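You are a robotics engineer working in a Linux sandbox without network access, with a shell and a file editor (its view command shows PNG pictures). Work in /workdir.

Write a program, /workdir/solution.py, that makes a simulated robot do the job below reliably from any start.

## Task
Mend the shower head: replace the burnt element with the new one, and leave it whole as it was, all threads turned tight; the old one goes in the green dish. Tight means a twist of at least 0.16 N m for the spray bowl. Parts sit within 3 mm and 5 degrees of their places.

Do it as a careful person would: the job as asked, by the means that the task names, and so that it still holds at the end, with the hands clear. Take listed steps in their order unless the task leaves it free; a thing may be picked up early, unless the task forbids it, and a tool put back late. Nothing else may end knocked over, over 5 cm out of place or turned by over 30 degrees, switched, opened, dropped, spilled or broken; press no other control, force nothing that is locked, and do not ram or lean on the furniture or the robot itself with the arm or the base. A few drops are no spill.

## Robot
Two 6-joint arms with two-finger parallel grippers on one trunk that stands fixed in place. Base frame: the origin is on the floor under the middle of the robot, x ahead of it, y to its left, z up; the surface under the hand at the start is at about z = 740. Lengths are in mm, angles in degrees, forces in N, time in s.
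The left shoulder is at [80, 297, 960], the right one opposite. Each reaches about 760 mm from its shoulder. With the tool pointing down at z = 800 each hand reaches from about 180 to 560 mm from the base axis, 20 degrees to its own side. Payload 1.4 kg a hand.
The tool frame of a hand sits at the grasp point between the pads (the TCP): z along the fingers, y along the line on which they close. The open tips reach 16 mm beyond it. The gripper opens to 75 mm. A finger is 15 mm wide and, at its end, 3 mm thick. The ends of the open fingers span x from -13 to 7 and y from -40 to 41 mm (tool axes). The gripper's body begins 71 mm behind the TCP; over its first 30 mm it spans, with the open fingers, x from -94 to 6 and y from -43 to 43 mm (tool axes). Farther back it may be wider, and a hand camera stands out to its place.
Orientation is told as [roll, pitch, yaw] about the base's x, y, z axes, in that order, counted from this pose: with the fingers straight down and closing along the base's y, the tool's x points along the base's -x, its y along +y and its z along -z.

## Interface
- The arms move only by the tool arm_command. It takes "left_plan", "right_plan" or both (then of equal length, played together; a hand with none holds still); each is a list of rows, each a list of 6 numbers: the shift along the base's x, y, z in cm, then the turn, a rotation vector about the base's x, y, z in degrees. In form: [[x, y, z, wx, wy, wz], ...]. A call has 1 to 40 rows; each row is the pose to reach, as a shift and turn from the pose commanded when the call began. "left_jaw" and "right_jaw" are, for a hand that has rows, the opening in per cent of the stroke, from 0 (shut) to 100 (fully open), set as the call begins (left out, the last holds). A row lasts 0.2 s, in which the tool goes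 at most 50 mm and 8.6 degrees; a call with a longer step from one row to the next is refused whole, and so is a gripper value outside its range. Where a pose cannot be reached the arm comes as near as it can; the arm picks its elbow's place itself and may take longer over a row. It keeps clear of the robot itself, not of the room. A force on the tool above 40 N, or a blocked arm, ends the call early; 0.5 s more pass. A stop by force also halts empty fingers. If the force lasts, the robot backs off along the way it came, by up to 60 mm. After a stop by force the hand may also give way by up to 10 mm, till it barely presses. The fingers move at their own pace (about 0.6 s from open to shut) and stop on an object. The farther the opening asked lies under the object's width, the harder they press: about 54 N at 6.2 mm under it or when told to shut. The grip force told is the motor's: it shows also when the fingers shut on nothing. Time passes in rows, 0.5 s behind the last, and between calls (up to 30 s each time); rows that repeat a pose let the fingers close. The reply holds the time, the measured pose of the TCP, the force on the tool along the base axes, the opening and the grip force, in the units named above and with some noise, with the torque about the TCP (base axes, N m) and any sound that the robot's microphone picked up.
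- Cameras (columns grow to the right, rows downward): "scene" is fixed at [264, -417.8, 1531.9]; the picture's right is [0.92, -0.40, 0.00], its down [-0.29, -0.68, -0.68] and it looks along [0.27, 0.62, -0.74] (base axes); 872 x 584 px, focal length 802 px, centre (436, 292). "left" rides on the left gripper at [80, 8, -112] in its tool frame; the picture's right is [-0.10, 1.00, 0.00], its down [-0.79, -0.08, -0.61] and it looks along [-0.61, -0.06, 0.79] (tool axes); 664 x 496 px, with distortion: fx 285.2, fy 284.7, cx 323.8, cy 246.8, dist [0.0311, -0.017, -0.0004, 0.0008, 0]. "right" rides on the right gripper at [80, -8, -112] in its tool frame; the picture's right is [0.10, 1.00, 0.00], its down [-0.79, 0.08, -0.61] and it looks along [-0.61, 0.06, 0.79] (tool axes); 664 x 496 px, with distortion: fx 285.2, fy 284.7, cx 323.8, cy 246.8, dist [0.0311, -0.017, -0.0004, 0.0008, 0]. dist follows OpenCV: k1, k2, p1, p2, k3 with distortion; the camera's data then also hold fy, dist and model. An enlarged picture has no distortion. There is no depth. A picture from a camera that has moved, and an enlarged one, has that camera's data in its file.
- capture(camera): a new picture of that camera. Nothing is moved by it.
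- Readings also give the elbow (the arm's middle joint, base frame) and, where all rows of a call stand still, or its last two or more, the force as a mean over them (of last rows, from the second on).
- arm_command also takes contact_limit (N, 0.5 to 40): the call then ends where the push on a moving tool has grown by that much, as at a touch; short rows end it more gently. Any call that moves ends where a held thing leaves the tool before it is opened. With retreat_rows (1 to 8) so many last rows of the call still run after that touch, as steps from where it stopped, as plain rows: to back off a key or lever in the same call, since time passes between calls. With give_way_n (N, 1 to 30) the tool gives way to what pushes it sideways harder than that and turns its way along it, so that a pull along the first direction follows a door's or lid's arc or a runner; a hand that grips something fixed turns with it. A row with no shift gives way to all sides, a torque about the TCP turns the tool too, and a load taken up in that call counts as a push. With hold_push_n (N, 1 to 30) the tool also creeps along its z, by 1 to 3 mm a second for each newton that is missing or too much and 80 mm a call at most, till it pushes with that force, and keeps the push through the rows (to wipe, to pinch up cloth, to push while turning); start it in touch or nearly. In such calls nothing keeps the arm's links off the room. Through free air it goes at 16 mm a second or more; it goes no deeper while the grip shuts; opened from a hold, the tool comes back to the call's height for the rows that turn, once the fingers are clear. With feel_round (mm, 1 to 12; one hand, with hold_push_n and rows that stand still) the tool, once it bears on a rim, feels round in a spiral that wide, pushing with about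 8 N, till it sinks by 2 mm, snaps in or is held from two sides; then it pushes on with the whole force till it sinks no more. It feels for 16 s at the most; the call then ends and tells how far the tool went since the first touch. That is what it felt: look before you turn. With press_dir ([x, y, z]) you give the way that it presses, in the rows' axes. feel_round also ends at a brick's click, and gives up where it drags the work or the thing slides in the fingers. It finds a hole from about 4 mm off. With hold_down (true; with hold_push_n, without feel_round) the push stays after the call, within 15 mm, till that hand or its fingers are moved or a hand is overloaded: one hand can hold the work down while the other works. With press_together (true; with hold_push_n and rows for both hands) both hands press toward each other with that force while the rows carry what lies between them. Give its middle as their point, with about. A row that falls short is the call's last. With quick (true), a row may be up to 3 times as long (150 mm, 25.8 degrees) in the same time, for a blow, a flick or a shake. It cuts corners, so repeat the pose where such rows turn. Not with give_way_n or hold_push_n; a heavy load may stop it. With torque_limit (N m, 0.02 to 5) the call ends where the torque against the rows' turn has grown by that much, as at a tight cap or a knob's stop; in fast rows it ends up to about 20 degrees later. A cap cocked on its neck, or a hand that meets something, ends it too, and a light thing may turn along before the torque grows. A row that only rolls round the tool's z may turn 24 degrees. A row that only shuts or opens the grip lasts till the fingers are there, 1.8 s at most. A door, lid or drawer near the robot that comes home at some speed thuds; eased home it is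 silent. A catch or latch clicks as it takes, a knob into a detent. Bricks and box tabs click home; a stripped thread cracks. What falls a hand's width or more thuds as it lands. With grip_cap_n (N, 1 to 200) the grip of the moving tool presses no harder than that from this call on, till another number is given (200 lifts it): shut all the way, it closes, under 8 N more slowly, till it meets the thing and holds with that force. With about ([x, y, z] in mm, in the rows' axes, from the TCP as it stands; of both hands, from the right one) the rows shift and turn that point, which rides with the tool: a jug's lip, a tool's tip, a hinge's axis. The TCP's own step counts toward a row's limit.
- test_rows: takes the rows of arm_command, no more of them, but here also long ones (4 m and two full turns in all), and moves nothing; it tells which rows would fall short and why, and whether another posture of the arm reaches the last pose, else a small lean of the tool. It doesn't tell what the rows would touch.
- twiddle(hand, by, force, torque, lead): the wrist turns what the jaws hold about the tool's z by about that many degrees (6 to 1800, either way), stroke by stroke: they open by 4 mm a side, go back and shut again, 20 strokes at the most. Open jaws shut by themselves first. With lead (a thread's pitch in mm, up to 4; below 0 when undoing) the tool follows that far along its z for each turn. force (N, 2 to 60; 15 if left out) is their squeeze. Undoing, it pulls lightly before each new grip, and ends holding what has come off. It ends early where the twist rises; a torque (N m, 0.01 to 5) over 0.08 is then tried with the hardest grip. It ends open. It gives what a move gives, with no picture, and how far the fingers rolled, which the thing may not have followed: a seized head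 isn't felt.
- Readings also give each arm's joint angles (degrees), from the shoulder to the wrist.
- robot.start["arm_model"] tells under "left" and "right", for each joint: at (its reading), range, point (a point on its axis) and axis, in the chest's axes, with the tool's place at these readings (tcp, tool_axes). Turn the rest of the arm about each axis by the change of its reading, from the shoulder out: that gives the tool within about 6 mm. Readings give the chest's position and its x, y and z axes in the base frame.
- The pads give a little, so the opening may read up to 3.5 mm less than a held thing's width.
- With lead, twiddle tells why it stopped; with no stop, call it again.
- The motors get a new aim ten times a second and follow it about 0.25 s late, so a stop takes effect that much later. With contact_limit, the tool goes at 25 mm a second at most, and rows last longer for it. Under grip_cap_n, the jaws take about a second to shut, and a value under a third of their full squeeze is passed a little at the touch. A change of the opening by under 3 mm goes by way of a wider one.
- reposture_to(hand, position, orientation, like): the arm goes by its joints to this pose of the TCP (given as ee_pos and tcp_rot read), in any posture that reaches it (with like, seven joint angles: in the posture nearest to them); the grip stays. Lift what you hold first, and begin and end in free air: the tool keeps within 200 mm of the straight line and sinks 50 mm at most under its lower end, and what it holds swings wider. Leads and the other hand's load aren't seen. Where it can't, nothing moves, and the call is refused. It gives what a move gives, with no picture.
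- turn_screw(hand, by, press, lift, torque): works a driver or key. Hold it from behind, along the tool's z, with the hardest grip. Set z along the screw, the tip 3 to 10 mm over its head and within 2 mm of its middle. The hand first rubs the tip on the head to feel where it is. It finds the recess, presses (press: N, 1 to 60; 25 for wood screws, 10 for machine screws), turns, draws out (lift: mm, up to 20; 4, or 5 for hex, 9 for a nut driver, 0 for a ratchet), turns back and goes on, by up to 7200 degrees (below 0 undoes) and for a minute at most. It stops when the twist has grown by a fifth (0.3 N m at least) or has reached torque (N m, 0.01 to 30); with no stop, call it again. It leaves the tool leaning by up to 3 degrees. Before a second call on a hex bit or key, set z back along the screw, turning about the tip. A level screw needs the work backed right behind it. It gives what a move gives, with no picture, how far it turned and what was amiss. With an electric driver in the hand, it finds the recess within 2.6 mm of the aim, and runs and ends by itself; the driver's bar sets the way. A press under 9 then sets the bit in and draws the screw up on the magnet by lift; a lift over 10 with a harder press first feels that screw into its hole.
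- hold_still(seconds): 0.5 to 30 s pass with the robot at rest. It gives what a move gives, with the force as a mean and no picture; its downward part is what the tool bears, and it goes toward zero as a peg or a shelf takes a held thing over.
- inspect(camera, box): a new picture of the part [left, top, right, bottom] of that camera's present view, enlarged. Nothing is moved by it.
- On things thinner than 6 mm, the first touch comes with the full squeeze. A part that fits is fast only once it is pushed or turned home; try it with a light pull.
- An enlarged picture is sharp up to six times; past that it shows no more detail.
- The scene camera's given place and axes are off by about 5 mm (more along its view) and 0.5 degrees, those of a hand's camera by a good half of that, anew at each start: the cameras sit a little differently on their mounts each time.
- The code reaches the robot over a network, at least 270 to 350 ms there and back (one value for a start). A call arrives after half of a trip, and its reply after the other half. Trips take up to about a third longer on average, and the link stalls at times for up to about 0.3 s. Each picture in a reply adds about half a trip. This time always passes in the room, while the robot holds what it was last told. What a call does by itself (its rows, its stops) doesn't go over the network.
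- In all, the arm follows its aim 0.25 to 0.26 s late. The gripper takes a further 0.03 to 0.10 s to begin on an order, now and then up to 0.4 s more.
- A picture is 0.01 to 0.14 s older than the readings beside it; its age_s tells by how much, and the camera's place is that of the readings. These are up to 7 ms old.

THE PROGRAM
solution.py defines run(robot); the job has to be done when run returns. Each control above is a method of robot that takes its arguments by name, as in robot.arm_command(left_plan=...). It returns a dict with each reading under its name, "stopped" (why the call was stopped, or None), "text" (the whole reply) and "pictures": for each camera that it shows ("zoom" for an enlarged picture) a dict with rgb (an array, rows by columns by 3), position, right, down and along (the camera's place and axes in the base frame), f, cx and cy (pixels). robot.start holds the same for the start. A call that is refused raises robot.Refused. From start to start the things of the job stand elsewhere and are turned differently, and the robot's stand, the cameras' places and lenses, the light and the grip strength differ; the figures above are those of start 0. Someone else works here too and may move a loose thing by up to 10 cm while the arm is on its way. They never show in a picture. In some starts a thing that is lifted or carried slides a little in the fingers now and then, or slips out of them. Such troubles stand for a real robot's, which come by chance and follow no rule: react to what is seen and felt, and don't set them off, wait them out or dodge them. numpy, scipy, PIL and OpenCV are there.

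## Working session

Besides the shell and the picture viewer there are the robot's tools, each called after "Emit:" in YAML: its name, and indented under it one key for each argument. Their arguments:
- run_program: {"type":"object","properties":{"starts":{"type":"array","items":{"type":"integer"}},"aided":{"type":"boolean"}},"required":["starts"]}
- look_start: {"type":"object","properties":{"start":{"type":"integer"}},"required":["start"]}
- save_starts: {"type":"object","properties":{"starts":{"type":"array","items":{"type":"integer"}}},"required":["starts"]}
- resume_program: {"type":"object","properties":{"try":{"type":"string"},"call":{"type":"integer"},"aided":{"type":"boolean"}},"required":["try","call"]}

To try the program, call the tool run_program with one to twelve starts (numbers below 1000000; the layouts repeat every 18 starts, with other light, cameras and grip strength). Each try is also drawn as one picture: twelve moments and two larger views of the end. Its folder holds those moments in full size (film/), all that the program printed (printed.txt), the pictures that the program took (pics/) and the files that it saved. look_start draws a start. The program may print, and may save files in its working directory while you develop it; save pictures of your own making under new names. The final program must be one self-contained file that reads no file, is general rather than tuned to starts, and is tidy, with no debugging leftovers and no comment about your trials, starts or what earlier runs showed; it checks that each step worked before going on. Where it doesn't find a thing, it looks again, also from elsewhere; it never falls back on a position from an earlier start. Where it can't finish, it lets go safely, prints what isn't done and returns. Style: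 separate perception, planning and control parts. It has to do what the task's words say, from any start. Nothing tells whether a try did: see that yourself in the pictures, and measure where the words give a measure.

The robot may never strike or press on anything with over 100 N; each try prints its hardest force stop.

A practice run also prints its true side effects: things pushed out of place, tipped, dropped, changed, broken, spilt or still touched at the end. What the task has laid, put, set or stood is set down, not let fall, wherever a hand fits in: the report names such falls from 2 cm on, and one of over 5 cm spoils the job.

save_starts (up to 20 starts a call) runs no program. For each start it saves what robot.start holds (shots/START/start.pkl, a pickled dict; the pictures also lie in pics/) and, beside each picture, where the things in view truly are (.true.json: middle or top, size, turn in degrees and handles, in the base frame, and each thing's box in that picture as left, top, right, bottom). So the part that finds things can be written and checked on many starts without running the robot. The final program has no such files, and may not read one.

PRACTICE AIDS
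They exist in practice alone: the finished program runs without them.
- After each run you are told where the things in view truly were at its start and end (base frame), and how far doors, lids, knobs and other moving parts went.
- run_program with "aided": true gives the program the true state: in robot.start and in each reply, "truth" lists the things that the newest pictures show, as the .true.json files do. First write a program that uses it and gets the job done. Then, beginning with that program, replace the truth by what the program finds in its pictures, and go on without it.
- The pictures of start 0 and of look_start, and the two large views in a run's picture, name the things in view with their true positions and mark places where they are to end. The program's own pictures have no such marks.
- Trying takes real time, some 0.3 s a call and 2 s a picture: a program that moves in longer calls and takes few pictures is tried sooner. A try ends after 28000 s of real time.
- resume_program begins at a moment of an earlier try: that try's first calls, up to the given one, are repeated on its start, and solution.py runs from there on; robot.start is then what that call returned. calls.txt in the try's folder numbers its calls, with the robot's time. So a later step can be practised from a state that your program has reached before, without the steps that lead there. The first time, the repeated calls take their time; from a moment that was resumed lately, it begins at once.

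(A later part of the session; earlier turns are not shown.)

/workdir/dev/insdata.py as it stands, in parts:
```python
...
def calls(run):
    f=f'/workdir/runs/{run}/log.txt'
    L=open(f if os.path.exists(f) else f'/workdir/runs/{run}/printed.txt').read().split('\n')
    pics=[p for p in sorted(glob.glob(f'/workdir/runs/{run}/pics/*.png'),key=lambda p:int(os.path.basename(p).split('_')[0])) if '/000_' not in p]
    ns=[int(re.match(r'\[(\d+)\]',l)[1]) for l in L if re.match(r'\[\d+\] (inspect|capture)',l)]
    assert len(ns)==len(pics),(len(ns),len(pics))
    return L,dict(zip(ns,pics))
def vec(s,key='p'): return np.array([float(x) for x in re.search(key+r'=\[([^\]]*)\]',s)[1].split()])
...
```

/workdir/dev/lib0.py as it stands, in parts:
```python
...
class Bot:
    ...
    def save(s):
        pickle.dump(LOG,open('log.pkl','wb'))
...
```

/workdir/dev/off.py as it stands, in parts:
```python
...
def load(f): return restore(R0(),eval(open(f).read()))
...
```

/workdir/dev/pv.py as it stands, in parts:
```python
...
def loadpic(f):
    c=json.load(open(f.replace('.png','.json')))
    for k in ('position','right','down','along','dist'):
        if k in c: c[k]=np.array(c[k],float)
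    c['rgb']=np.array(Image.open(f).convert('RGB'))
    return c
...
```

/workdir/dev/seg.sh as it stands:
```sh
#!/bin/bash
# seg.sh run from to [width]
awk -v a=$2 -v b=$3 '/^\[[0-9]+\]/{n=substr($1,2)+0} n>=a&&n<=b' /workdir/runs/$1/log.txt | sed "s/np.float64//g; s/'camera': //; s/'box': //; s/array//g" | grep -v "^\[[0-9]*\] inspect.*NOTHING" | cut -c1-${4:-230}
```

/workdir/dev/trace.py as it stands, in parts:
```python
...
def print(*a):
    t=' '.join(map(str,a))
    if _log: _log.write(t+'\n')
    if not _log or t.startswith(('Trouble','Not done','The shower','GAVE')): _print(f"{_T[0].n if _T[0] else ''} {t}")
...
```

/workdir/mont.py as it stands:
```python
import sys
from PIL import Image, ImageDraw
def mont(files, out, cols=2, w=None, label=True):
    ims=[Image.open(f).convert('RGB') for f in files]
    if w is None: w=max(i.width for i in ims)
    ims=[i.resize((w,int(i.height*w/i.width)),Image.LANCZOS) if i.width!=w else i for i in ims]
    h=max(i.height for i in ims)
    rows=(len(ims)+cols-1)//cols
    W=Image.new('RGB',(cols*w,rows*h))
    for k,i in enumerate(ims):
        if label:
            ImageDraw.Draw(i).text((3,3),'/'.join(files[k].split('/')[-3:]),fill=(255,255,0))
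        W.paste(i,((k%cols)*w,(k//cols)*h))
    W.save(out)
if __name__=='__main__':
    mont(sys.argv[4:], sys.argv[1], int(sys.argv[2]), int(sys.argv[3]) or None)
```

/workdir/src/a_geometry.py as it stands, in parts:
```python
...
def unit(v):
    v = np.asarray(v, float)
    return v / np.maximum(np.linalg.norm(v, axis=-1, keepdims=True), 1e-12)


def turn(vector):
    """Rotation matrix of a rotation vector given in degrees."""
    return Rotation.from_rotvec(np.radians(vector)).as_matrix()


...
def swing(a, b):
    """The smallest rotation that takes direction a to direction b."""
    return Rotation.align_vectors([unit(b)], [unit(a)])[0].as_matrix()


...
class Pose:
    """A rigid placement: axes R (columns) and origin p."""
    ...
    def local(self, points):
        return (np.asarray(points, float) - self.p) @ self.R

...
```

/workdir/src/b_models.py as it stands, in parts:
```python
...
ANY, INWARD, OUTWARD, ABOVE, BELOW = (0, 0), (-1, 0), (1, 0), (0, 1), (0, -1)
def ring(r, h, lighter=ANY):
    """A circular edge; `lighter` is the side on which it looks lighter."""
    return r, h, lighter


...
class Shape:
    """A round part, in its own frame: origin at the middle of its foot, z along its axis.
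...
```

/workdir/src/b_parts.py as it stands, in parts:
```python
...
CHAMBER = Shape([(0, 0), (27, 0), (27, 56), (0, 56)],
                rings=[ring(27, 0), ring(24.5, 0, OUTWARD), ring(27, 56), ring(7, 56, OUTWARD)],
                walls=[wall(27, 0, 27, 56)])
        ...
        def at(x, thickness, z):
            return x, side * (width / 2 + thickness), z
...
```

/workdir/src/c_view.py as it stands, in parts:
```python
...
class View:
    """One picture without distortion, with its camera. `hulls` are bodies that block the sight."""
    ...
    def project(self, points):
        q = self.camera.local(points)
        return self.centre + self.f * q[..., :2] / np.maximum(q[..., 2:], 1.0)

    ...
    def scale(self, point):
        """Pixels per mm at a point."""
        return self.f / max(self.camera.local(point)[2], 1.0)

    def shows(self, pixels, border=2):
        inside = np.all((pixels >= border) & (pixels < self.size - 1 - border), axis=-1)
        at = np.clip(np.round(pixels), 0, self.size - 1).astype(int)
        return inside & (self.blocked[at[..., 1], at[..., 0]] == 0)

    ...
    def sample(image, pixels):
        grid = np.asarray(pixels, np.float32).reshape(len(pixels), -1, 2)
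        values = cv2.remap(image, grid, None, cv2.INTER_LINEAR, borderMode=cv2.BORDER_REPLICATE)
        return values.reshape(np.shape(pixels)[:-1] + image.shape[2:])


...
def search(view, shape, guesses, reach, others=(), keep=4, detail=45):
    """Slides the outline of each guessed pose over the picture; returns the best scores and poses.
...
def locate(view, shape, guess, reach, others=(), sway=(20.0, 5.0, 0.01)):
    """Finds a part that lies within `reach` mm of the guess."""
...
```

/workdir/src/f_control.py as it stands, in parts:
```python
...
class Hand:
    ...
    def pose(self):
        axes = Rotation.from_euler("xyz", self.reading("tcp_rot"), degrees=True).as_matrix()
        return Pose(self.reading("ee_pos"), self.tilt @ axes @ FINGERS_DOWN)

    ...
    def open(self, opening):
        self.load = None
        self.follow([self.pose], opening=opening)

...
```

View /workdir/pics/m.png

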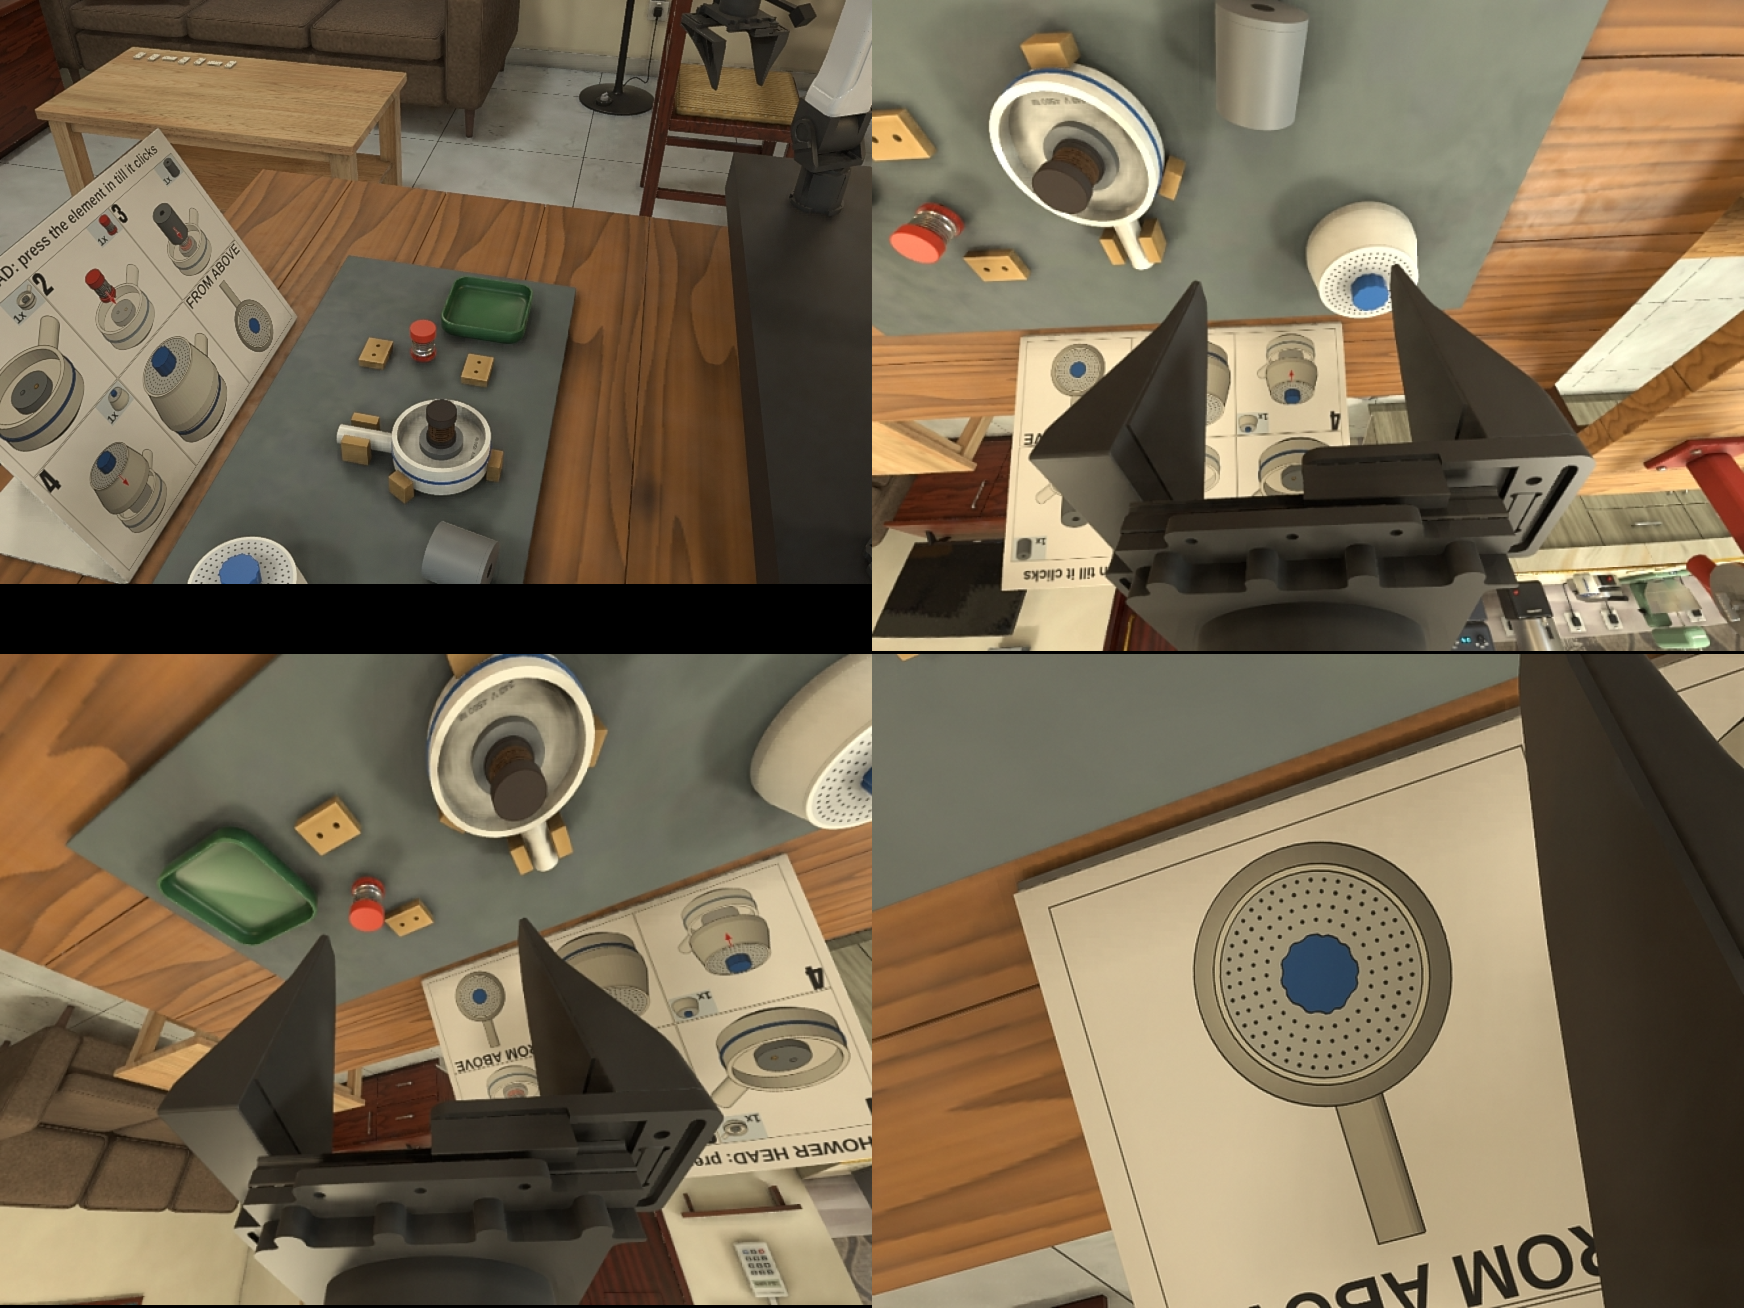

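```bash
cd /workdir && export OMP_NUM_THREADS=1 OPENBLAS_NUM_THREADS=1 && cat > dev/t_end.py <<'E'
exec(open('/workdir/dev/insdata.py').read().split("if __name__")[0])
out=[]
for run in sorted(os.listdir('runs')):
    if not run.startswith(tuple(sys.argv[1].split(','))): continue
    try: L,P=calls(run)
    except Exception: continue
    n=0; done=set(); held=False
    for l in L:
        m=re.match(r'\[(\d+)\] (.*)',l)
        if m: n=int(m[1])
        if ('fit CHAMBER' in l or 'resting CHAMBER' in l) and n in P and n not in done:
            done.add(n)
            if float(re.search(r'share=(\S+)',l)[1])<0.5: continue
            p=vec(l,' p'); ax=unit(vec(l,'tilt'))
            v=View(loadpic(P[n])); pose=Pose(p,swing(Z,ax))
            eye=pose.local(v.camera.p)
            if 0<eye[2]<56: continue
            f=locate(v,CHAMBER,pose,12,sway=(20,10,.01)); pose=f.pose
            eye=pose.local(v.camera.p); h=56*(eye[2]>28)
            el=np.degrees(np.arctan2(abs(eye[2]-28)-28,np.hypot(*eye[:2])))
            if el<3 or f.share<.45: continue
            a=np.radians(np.arange(0,360,22.5)); rad=np.stack([np.cos(a),np.sin(a),0*a],1)
            T={r:v.sample(v.tone,v.project(pose.at(rad*r+Z*h))).mean(1) for r in (3.5,11,19,25.5)}
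            c=T[11]-T[3.5]; o=T[25.5]-T[19]
            px=v.project(pose.at(Z*h))
            out.append((run,n,'top' if h else 'foot',el,np.percentile(c,20),np.median(c),np.median(o),f.share,bool(v.shows(px))))
            r=int(40*v.scale(pose.p)); im=np.pad(v.rgb,((r+2000,r+2000),(r+2000,r+2000),(0,0))) if 0 else cv2.getRectSubPix(v.rgb,(2*r,2*r),tuple(map(float,px)))
            out[-1]+=(cv2.resize(im,(120,120),interpolation=cv2.INTER_AREA),)
pickle.dump(out,open(f'/tmp/end_{sys.argv[2]}.pkl','wb')); print(len(out))
E
(timeout 550 python dev/t_end.py 047_start200,047_start201,047_start202,047_start203,047_start204,047_start205 a &  timeout 550 python dev/t_end.py 047_start206,047_start207,047_start208,047_start209,047_start21,041_start11 b; wait)
cat > /tmp/v.py <<'E'
import pickle,cv2,numpy as np
from PIL import Image
O=pickle.load(open('/tmp/end_a.pkl','rb'))+pickle.load(open('/tmp/end_b.pkl','rb'))
O.sort(key=lambda o:o[5])
print(len(O)); print(np.round([o[5] for o in O],2))
ims=[]
for o in O[:144]:
    im=o[-1].copy()
    for k,t in enumerate((f'{o[0][-3:]}@{o[1]} {o[2]}',f'e{o[3]:.0f} {o[4]:.2f} {o[5]:.2f}',f'o{o[6]:.2f} {int(o[8])}')): cv2.putText(im,t,(1,10+k*11 if k<2 else 116),0,.36,(255,255,0),1)
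    ims.append(im)
W=np.zeros((120*9,120*16,3),np.uint8)
for k,i in enumerate(ims): W[k//16*120:k//16*120+120,k%16*120:k%16*120+120]=i
Image.fromarray(W).save('/workdir/pics/m.png')
E
python /tmp/v.py
```

```text
142
243
385
[-0.06 -0.04 -0.03 -0.03 -0.03 -0.02 -0.02 -0.02 -0.01 -0.01 -0.01 -0.01
 -0.01 -0.01 -0.01 -0.   -0.    0.    0.    0.01  0.02  0.02  0.02  0.02
  0.03  0.03  0.04  0.04  0.04  0.05  0.07  0.07  0.07  0.08  0.08  0.08
  0.09  0.1   0.11  0.11  0.11  0.11  0.12  0.13  0.13  0.13  0.14  0.2
  0.37  0.42  0.43  0.43  0.43  0.44  0.45  0.45  0.45  0.45  0.45  0.46
  0.46  0.46  0.46  0.46  0.46  0.46  0.47  0.47  0.47  0.47  0.47  0.47
  0.47  0.47  0.48  0.48  0.48  0.48  0.48  0.48  0.49  0.49  0.49  0.49
  0.49  0.49  0.5   0.5   0.5   0.5   0.5   0.5   0.5   0.5   0.5   0.5
  0.5   0.5   0.5   0.5   0.5   0.5   0.5   0.5   0.5   0.5   0.5   0.51
  0.51  0.51  0.51  0.51  0.51  0.51  0.52  0.52  0.52  0.52  0.52  0.52
  0.52  0.52  0.52  0.52  0.52  0.52  0.52  0.53  0.53  0.53  0.53  0.53
  0.53  0.53  0.53  0.53  0.53  0.53  0.53  0.53  0.53  0.53  0.53  0.53
  0.53  0.53  0.54  0.54  0.54  0.54  0.54  0.54  0.54  0.54  0.54  0.54
  0.54  0.54  0.54  0.54  0.54  0.55  0.55  0.55  0.55  0.55  0.55  0.55
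  0.55  0.55  0.55  0.55  0.55  0.55  0.55  0.56  0.56  0.56  0.56  0.56
  0.56  0.56  0.56  0.56  0.56  0.56  0.56  0.56  0.56  0.56  0.56  0.57
  0.57  0.57  0.57  0.57  0.57  0.57  0.57  0.57  0.57  0.57  0.57  0.57
  0.57  0.58  0.58  0.58  0.58  0.58  0.58  0.58  0.58  0.58  0.58  0.58
  0.58  0.58  0.58  0.58  0.58  0.59  0.59  0.59  0.59  0.59  0.59  0.59
  0.59  0.59  0.59  0.59  0.59  0.59  0.59  0.59  0.59  0.59  0.59  0.59
  0.59  0.6   0.6   0.6   0.6   0.6   0.6   0.6   0.6   0.6   0.6   0.6
  0.6   0.6   0.6   0.6   0.6   0.6   0.6   0.6   0.6   0.6   0.6   0.6
  0.6   0.6   0.6   0.6   0.6   0.6   0.61  0.61  0.61  0.61  0.61  0.61
  0.61  0.61  0.61  0.61  0.61  0.61  0.61  0.61  0.61  0.61  0.61  0.61
  0.61  0.61  0.61  0.62  0.62  0.62  0.62  0.62  0.62  0.62  0.62  0.62
  0.62  0.62  0.62  0.62  0.62  0.62  0.62  0.62  0.62  0.63  0.63  0.63
  0.63  0.63  0.63  0.63  0.63  0.63  0.63  0.63  0.63  0.63  0.63  0.63
  0.63  0.63  0.63  0.63  0.63  0.63  0.63  0.63  0.64  0.64  0.64  0.64
  0.64  0.64  0.64  0.64  0.64  0.64  0.64  0.64  0.64  0.64  0.64  0.64
  0.64  0.64  0.64  0.64  0.64  0.64  0.64  0.64  0.64  0.65  0.65  0.65
  0.65  0.65  0.65  0.65  0.65  0.65  0.65  0.65  0.66  0.66  0.66  0.66
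  0.66  0.67  0.67  0.67  0.67  0.67  0.68  0.68  0.68  0.68  0.69  0.69
  0.69]
```

View /workdir/pics/m.png

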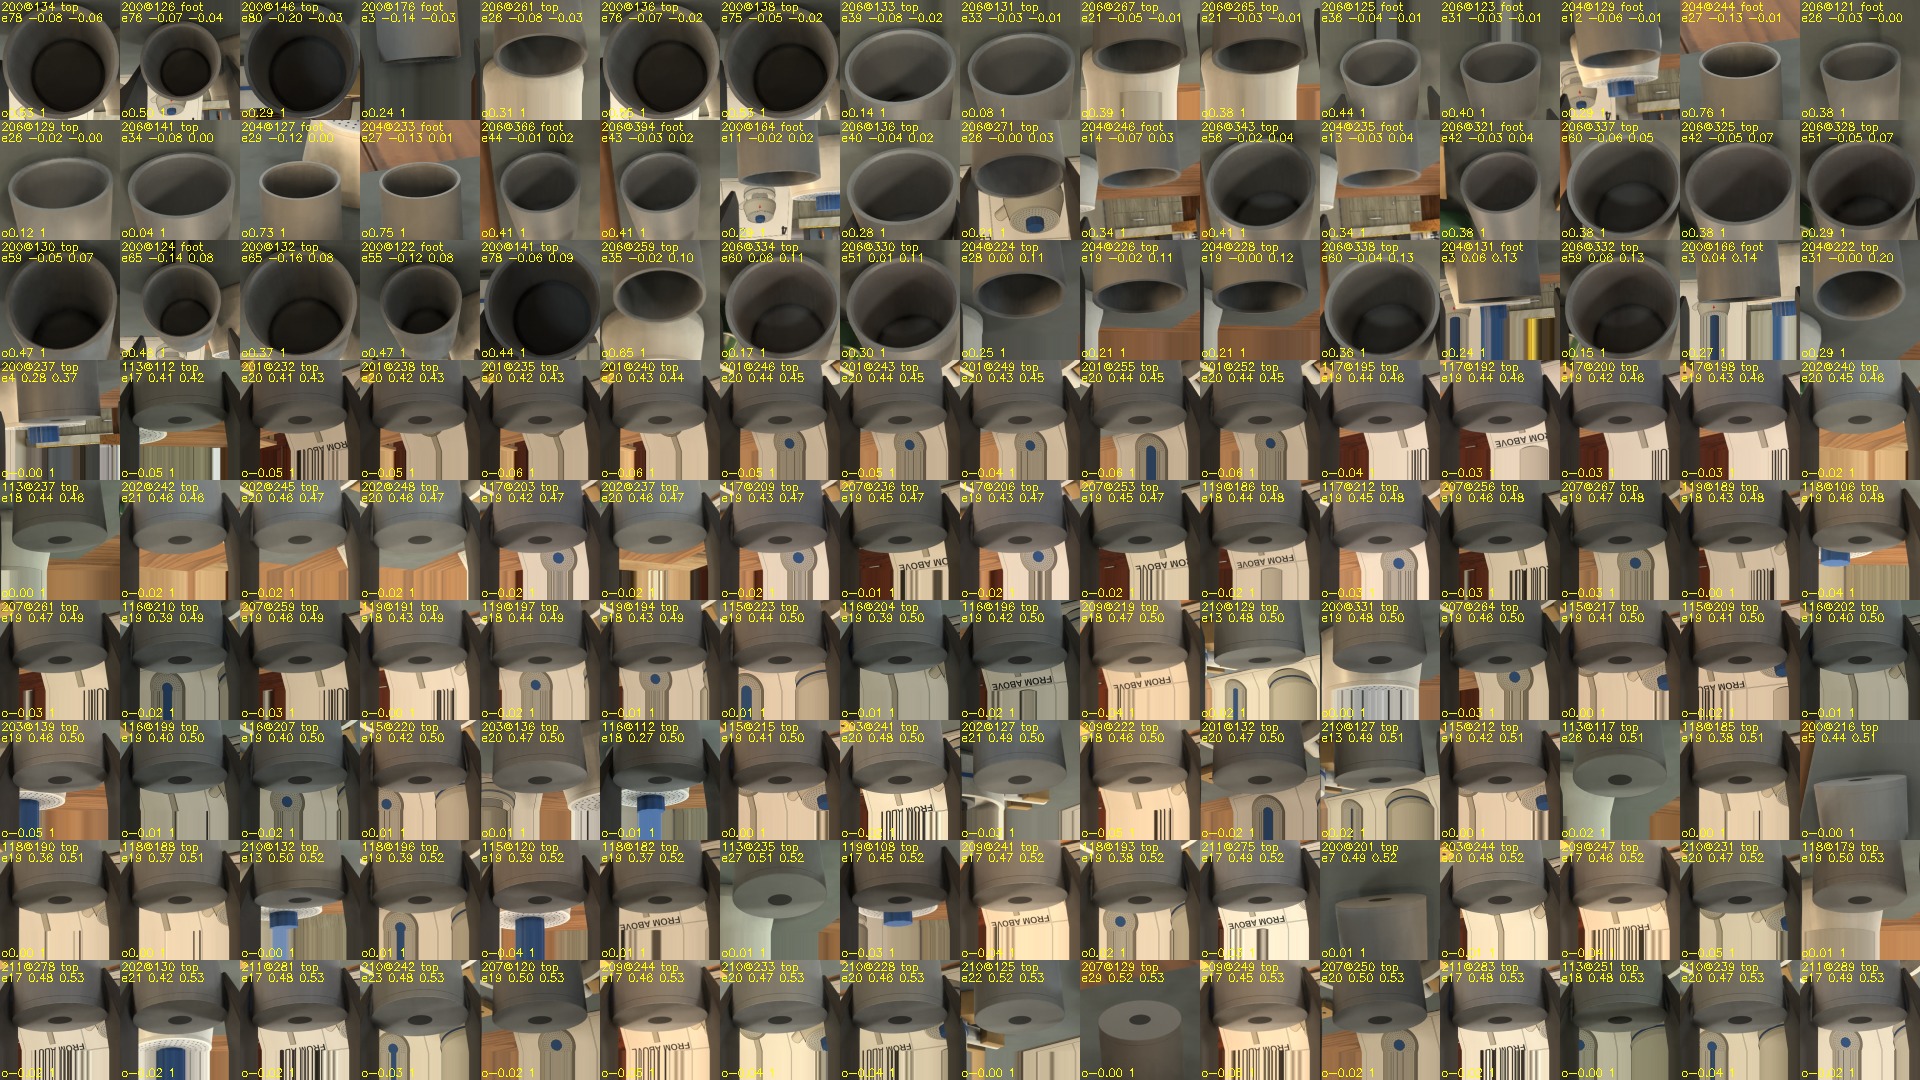

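```bash
cd /workdir && export OMP_NUM_THREADS=1 OPENBLAS_NUM_THREADS=1 && cat > /tmp/v.py <<'E'
exec(open('/workdir/dev/insdata.py').read().split("if __name__")[0])
R=[]
for run in sorted(os.listdir('runs')):
    if not run.startswith(('034','035','036','039','041','047')): continue
    f=f'runs/{run}/log.txt'
    if not os.path.exists(f): continue
    L=open(f).read().split('\n')
    for i,l in enumerate(L):
        if 'arm_ left' in l and 'hold_push' not in l and i and 'see_in_housing' in L[i-1] and 'jaw' not in l:
            d=np.array([float(x) for x in re.search(r'left \d+ \[([^\]]*)\]',l)[1].split()])
            F=[float(x) for x in re.search(r'F=\[([^\]]*)\]',l)[1].split(',')]
            R.append((F[2],run,l[:6],d[2],L[i-1].split("'")[1]))
R.sort(reverse=True); print(len(R)); [print(r) for r in R[:16]]
L,P=calls('047_start200')
v=View(loadpic(P[134])); l=[L[i+1] for i,x in enumerate(L) if x.startswith('[134]')][0]; print(l)
pose=Pose(vec(l,' p'),swing(Z,unit(vec(l,'tilt'))))@Pose(Z*56,turn(X*180))
for r in (23,23.4,23.7,24,24.2,24.5):
    S=Shape(CHAMBER.profile,[ring(27,0),ring(r,0,OUTWARD),ring(27,56)],CHAMBER.walls)
    o=[]
    for n in (134,136,130):
        v=View(loadpic(P[n])); l=[L[i+1] for i,x in enumerate(L) if x.startswith(f'[{n}]')][0]
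        pose=Pose(vec(l,' p'),swing(Z,unit(vec(l,'tilt'))))@Pose(Z*56,turn(X*180))
        o.append(round(locate(v,S,pose,10,sway=(20,10,.01)).share,2))
    print(r,o)
E
python /tmp/v.py
```

```text
675
(22.5, '047_start206', '[298] ', np.float64(-27.8), 'chamber')
(16.9, '047_start206', '[294] ', np.float64(-38.6), 'chamber')
(13.1, '047_start206', '[273] ', np.float64(-37.0), 'chamber')
(12.0, '039_start107', '[183] ', np.float64(-28.0), 'new element')
(11.5, '047_start206', '[277] ', np.float64(3.9), 'chamber')
(11.4, '036_start39', '[356] ', np.float64(0.0), 'spray bowl')
(10.4, '047_start206', '[290] ', np.float64(-49.6), 'chamber')
(10.2, '039_start104', '[190] ', np.float64(-28.0), 'new element')
(8.2, '034_start40', '[226] ', np.float64(-28.0), 'new element')
(6.0, '035_start39', '[230] ', np.float64(-7.0), 'new element')
(5.4, '036_start39', '[237] ', np.float64(-7.0), 'new element')
(5.4, '036_start39', '[211] ', np.float64(-7.0), 'new element')
(5.3, '035_start39', '[193] ', np.float64(-7.0), 'new element')
(5.2, '036_start39', '[195] ', np.float64(-7.0), 'new element')
(4.3, '035_start39', '[330] ', np.float64(-7.0), 'new element')
(4.2, '035_start39', '[241] ', np.float64(-7.0), 'new element')
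      fit CHAMBER p=[605.7 399.6 789.7] d=[ 3.  -2.3 -3.1] tilt=[-56.4  -9.3  -3.8] yaw=12.4 share=0.54 n=146
23 [0.52, 0.67, 0.74]
23.4 [0.77, 0.76, 0.67]
23.7 [0.68, 0.75, 0.64]
24 [0.62, 0.72, 0.64]
24.2 [0.59, 0.71, 0.58]
24.5 [0.53, 0.58, 0.69]
```

```bash
cd /workdir && dev/seg.sh 047_start200 2 22 220 | grep -v best_grasp; dev/seg.sh 047_start201 13 38 220 | grep -v best_grasp; python mont.py pics/m.png 3 620 runs/047_start200/fit01[5-9]* runs/047_start201/fit01[5-6]* runs/047_start201/fit036* runs/047_start200/fit501*
```

```text
[2] t=8.7 arm_ right 23 [-107.7 -490.3  -22.5   -3.1   -4.2  -60.5] {'right_jaw': 100.0} -> p=[162.9, -499.2, 958.2] r=[-0.4, -4.2, -60.6] F=[1.7, -2.4, 1.6] Tz=-0.04 w=75.1 g=0.0 
[3] capture {'scene'}
[4] inspect {'scene', [247, 285, 576, 505]}
      fit BOWL p=[527.5 227.4 797.9] d=[-0.5  5.3  9.9] tilt=[ 0.1  0.8 57.3] yaw=-0.0 share=0.85 n=337
[5] capture {'scene'}
      dish [531.  -59.5 756. ] 0.83
      TRUE []
    see_dish (True, ([531. , -59.5, 756. ]), None)
[6] capture {'scene'}
[7] inspect {'scene', [397, 363, 591, 493]}
      resting ELEMENT at [432.3 222.4 752. ] p=[430.1 231.4 762.6] tilt=[ 0.4  0.4 57.3] share=0.91 n=198
      TRUE [('new element', [428.0, 244.0, 776.0], -169.0, 0)]
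    hunt ('new element', ([431.4, 221. , 776.5]), ([ 0.4,  0.4, 57.3]), None)
[8] inspect {'left', [175, 139, 473, 361]}
      fit shape p=[168.1 501.5 956.4] d=[ 3.9  3.  -4. ] tilt=[  2.1   4.2 -57.1] yaw=-120.2 share=0.98 n=127
[9] inspect {'right', [174, 141, 473, 364]}
      fit shape p=[ 162.9 -500.8  956.4] d=[-0.5 -1.9 -1.7] tilt=[  1.9  -3.9 -57.1] yaw=119.6 share=0.80 n=102
[10] t=43.7 hold left   {'seconds': 0.5} -> p=[164.4, 499.3, 960.4] r=[0.3, -4.6, 59.8] F=[0.9, 1.3, 0.5] Tz=0.01 w=74.9 g=0.1 
=== checkpoint prepare at call 10
##### remove_bowl t=43.7 undone=0
[11] t=49.6 arm_ right 25 [283.7 512.1  40.1   2.8 -39.  124.3] {'right_jaw': 0.0} -> p=[445.9, 9.4, 998.5] r=[0.5, -35.9, 67.0] F=[-5.2, -2.3, -1.6] Tz=-0.04 w=0.1 g=40.7 
[12] inspect {'right', [156, 31, 481, 274]}
      fit shape p=[512.3 224.  738.1] d=[-18.    7.3 -13.9] tilt=[ 4.3  0.5 57.1] yaw=-0.9 share=0.68 n=216
[13] inspect {'right', [252, 87, 408, 203]}
      fit shape p=[531.4 226.3 745.5] d=[-0.1  0.1 -0.2] tilt=[ 0.2  0.1 57.3] yaw=-0.9 share=0.74 n=489
[14] t=57.4 arm_ left 21 [ 364.5 -278.6  -51.1   -3.4  -34.  -127. ] {'left_jaw': 100.0} -> p=[531.4, 223.0, 909.8] r=[0.2, -32.2, -69.3] F=[-4.7, -0.1, -0.7] Tz=0.03 w=74.9 g=0.0 
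[15] inspect {'left', [50, 0, 570, 388]}
      fit BOWL p=[535.1 241.1 793. ] d=[ 4.8 24.4  5. ] tilt=[-2.9 -4.6 57. ] yaw=-0.1 share=0.36 n=108
      dots p=[539.6 240.2 794. ] tilt=[-5.6 -3.5] yaw=-26.1 share=0.06 n=6
[16] inspect {'left', [5, 0, 614, 455]}
      fit BOWL p=[535.  241.1 792.7] d=[ 4.7 24.5  4.7] tilt=[-2.7 -4.7 57. ] yaw=-0.1 share=0.38 n=100
      dots p=[534.9 238.4 790. ] tilt=[-2.8 -4.5] yaw=-29.7 share=0.07 n=7
Trouble: the spray bowl isn't where it was
[17] t=66.3 arm_ right 25 [-281.3 -509.6  -38.8   -3.    38.1 -123.6] {'right_jaw': 100.0} -> p=[169.6, -499.0, 959.9] r=[0.3, -5.9, -58.7] F=[1.5, -2.3, 1.0] Tz=0.02 w=74.9 g=0.0 
[18] t=71.3 arm_ left 21 [-366.1  277.3   50.2    2.8   33.9  126.4] {'left_jaw': 100.0} -> p=[164.2, 500.8, 957.6] r=[-0.9, -5.6, 58.9] F=[1.2, 2.9, 1.1] Tz=-0.03 w=74.9 g=0.1 
[19] capture {'scene'}
[20] inspect {'scene', [294, 304, 537, 466]}
      resting BOWL at [532.6 183.3 752. ] p=[527.6 227.1 797.7] tilt=[ 0.1  0.8 57.3] share=0.82 n=439
      TRUE [('spray bowl', [525.0, 240.0, 824.0], -90.0, 0)]
    hunt ('spray bowl', ([530.2, 218. , 824.8]), ([ 0.1,  0.8, 57.3]), None)
[21] t=103.9 arm_ right 25 [277.3 511.8  38.1   2.5 -37.1 122.9] {'right_jaw': 0.0} -> p=[444.3, 10.1, 999.6] r=[0.1, -35.1, 66.5] F=[-4.1, -2.1, -2.0] Tz=-0.04 w=0.0 g=40.8 
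[22] inspect {'right', [158, 34, 482, 276]}
      fit shape p=[512.7 223.  737.7] d=[-17.6   6.3 -14.3] tilt=[ 4.3  0.5 57.1] yaw=-0.9 share=0.69 n=216
[13] inspect {'right', [243, 116, 393, 228]}
      fit shape p=[523.5  93.2 757.8] d=[ 0.1  0.  -0.3] tilt=[ 0.   0.1 57.3] yaw=2.7 share=0.72 n=449
[14] t=63.3 arm_ left 24 [ 353.  -418.   -51.1   -8.2  -35.4 -143.4] {'left_jaw': 100.0} -> p=[520.3, 83.0, 910.0] r=[0.9, -32.2, -86.6] F=[-5.8, 1.5, -1.0] Tz=0.04 w=75.1 g=0.0 
[15] inspect {'left', [42, 0, 564, 390]}
      fit BOWL p=[510.6  87.2 784.6] d=[-5.1 12.3 -3.4] tilt=[ 3.6 -2.5 57.1] yaw=0.1 share=0.41 n=118
      dots p=[511.9  87.1 784.6] tilt=[2.8 0.8] yaw=-17.6 share=0.06 n=7
[16] inspect {'left', [0, 0, 611, 456]}
      fit BOWL p=[512.7  90.2 787.2] d=[-3.  15.2 -0.8] tilt=[ 1.  -4.2 57.1] yaw=0.0 share=0.34 n=83
      dots p=[511.4  91.7 786.2] tilt=[ 1.1 -4.5] yaw=-22.4 share=0.05 n=5
Trouble: the spray bowl isn't where it was
[17] t=71.0 arm_ right 20 [-236.8 -382.8  -37.9    0.1   37.  -115.7] {'right_jaw': 100.0} -> p=[169.5, -499.6, 961.2] r=[0.6, -5.9, -58.7] F=[0.7, -2.5, 0.6] Tz=0.01 w=74.9 g=0.1 
[18] t=76.9 arm_ left 24 [-354.7  416.6   50.7    7.7   35.3  142.9] {'left_jaw': 100.0} -> p=[165.8, 500.9, 959.1] r=[-0.7, -5.5, 59.0] F=[0.0, 2.4, 1.3] Tz=-0.03 w=75.1 g=0.0 
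[19] capture {'scene'}
[20] inspect {'scene', [334, 258, 503, 371]}
      resting BOWL at [519.7  81.6 752. ] p=[514.9  73.9 791.5] tilt=[33.9 45.6 -7.2] share=0.46 n=134
[21] inspect {'scene', [412, 356, 604, 484]}
      resting BOWL at [ 489.3 -179.1  752. ] p=[ 502.9 -182.4  754.8] tilt=[ 39.   24.1 -34.4] share=0.25 n=63
[22] inspect {'scene', [421, 173, 571, 274]}
      resting BOWL at [787.4 181.9 752. ] p=[760.8 106.3 836. ] tilt=[-18.   54.4  -0.4] share=0.29 n=97
[23] inspect {'scene', [221, 157, 368, 255]}
      resting BOWL at [512.2 471.2 752. ] p=[505.4 444.2 806.8] tilt=[ 28.1  19.3 -46.1] share=0.10 n=28
[24] inspect {'scene', [332, 245, 505, 361]}
      resting BOWL at [515.6  74.9 788. ] p=[514.   73.1 792.2] tilt=[34.3 45.4 -6.5] share=0.44 n=126
[25] t=131.7 arm_ left 13 [ 283.6 -162.9    4.1    3.1   -3.6  -53.3]  -> p=[447.9, 334.1, 965.5] r=[-0.2, -10.3, 5.9] F=[-4.3, -0.4, -2.8] Tz=-0.04 w=75.1 g=0.0 
[26] capture {'left'}
[27] inspect {'left', [0, 123, 213, 282]}
      resting BOWL at [571.3  53.1 752. ] p=[540.6  85.1 826.7] tilt=[ 32.3  -3.7 -47.2] share=0.42 n=115
[28] inspect {'left', [13, 188, 190, 320]}
      resting BOWL at [667.8  15.6 752. ] p=[682.9 -19.1 800.4] tilt=[-45.   28.3 -21.5] share=0.23 n=98
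[29] inspect {'left', [0, 150, 199, 298]}
      resting BOWL at [606.4 -23.6 752. ] p=[600.7  19.1 797.1] tilt=[ 28.5 -41.7  27. ] share=0.22 n=48
[30] inspect {'left', [0, 203, 169, 330]}
      resting BOWL at [695.  -85.6 752. ] p=[659.  -10.  796.9] tilt=[  3.3 -54.6  17. ] share=0.14 n=37
[31] inspect {'left', [0, 84, 263, 280]}
      resting BOWL at [515.6  74.9 788. ] p=[546.3  87.3 801.6] tilt=[ 1.3  3.7 57.2] share=0.73 n=276
      TRUE [('spray bowl', [525.0, 90.0, 824.0], -90.0, 0)]
    hunt ('spray bowl', ([555.8,  79.1, 827.8]), ([ 1.3,  3.7, 57.2]), None)
[32] t=172.4 arm_ right 20 [235.3 384.4  36.7  -0.5 -36.2 115. ] {'right_jaw': 0.0} -> p=[399.9, -116.3, 998.6] r=[0.4, -34.9, 58.2] F=[-2.1, -0.3, -1.3] Tz=-0.05 w=0.0 g=44.7 
[33] inspect {'right', [160, 36, 482, 277]}
      fit shape p=[532.4  96.5 766.1] d=[16.8 21.6 14.1] tilt=[-2.1 -0.8 57.3] yaw=2.7 share=0.67 n=194
[34] inspect {'right', [243, 119, 393, 231]}
      fit shape p=[523.7  93.3 758. ] d=[ 0.1  0.1 -0.2] tilt=[ 0.   0.1 57.3] yaw=2.7 share=0.73 n=449
[35] t=179.0 arm_ left 16 [ 108.3 -248.7  -51.8  -15.7  -18.7  -91. ] {'left_jaw': 100.0} -> p=[556.4, 89.2, 906.7] r=[-0.2, -31.0, -84.9] F=[2.5, -0.1, -1.1] Tz=0.06 w=75.1 g=0.1 
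[36] inspect {'left', [52, 0, 572, 388]}
      fit BOWL p=[518.2  44.5 809.8] d=[-36.8 -32.3  18. ] tilt=[ 6.3 10.7 55.9] yaw=2.7 share=0.16 n=40
      dots p=[518.7  45.6 806.5] tilt=[6.5 9.7] yaw=23.7 share=0.02 n=2
[37] inspect {'left', [15, 0, 617, 450]}
      fit BOWL p=[512.8  88.  795.1] d=[-42.1  11.2   3.3] tilt=[ 5.1  3.1 57. ] yaw=3.2 share=0.88 n=221
      dots p=[512.9  88.  795.3] tilt=[5.1 3.2] yaw=-25.1 share=1.00 n=114
[38] t=185.3 arm_ left 12 [-31.    9.5 -18.7  -4.2   4.4  -1.2] {'left_jaw': 76.0} -> p=[523.0, 97.7, 894.3] r=[-5.7, -34.8, -83.6] F=[-0.2, -0.2, 0.3] Tz=0.01 w=57.0 g=0.0 
```

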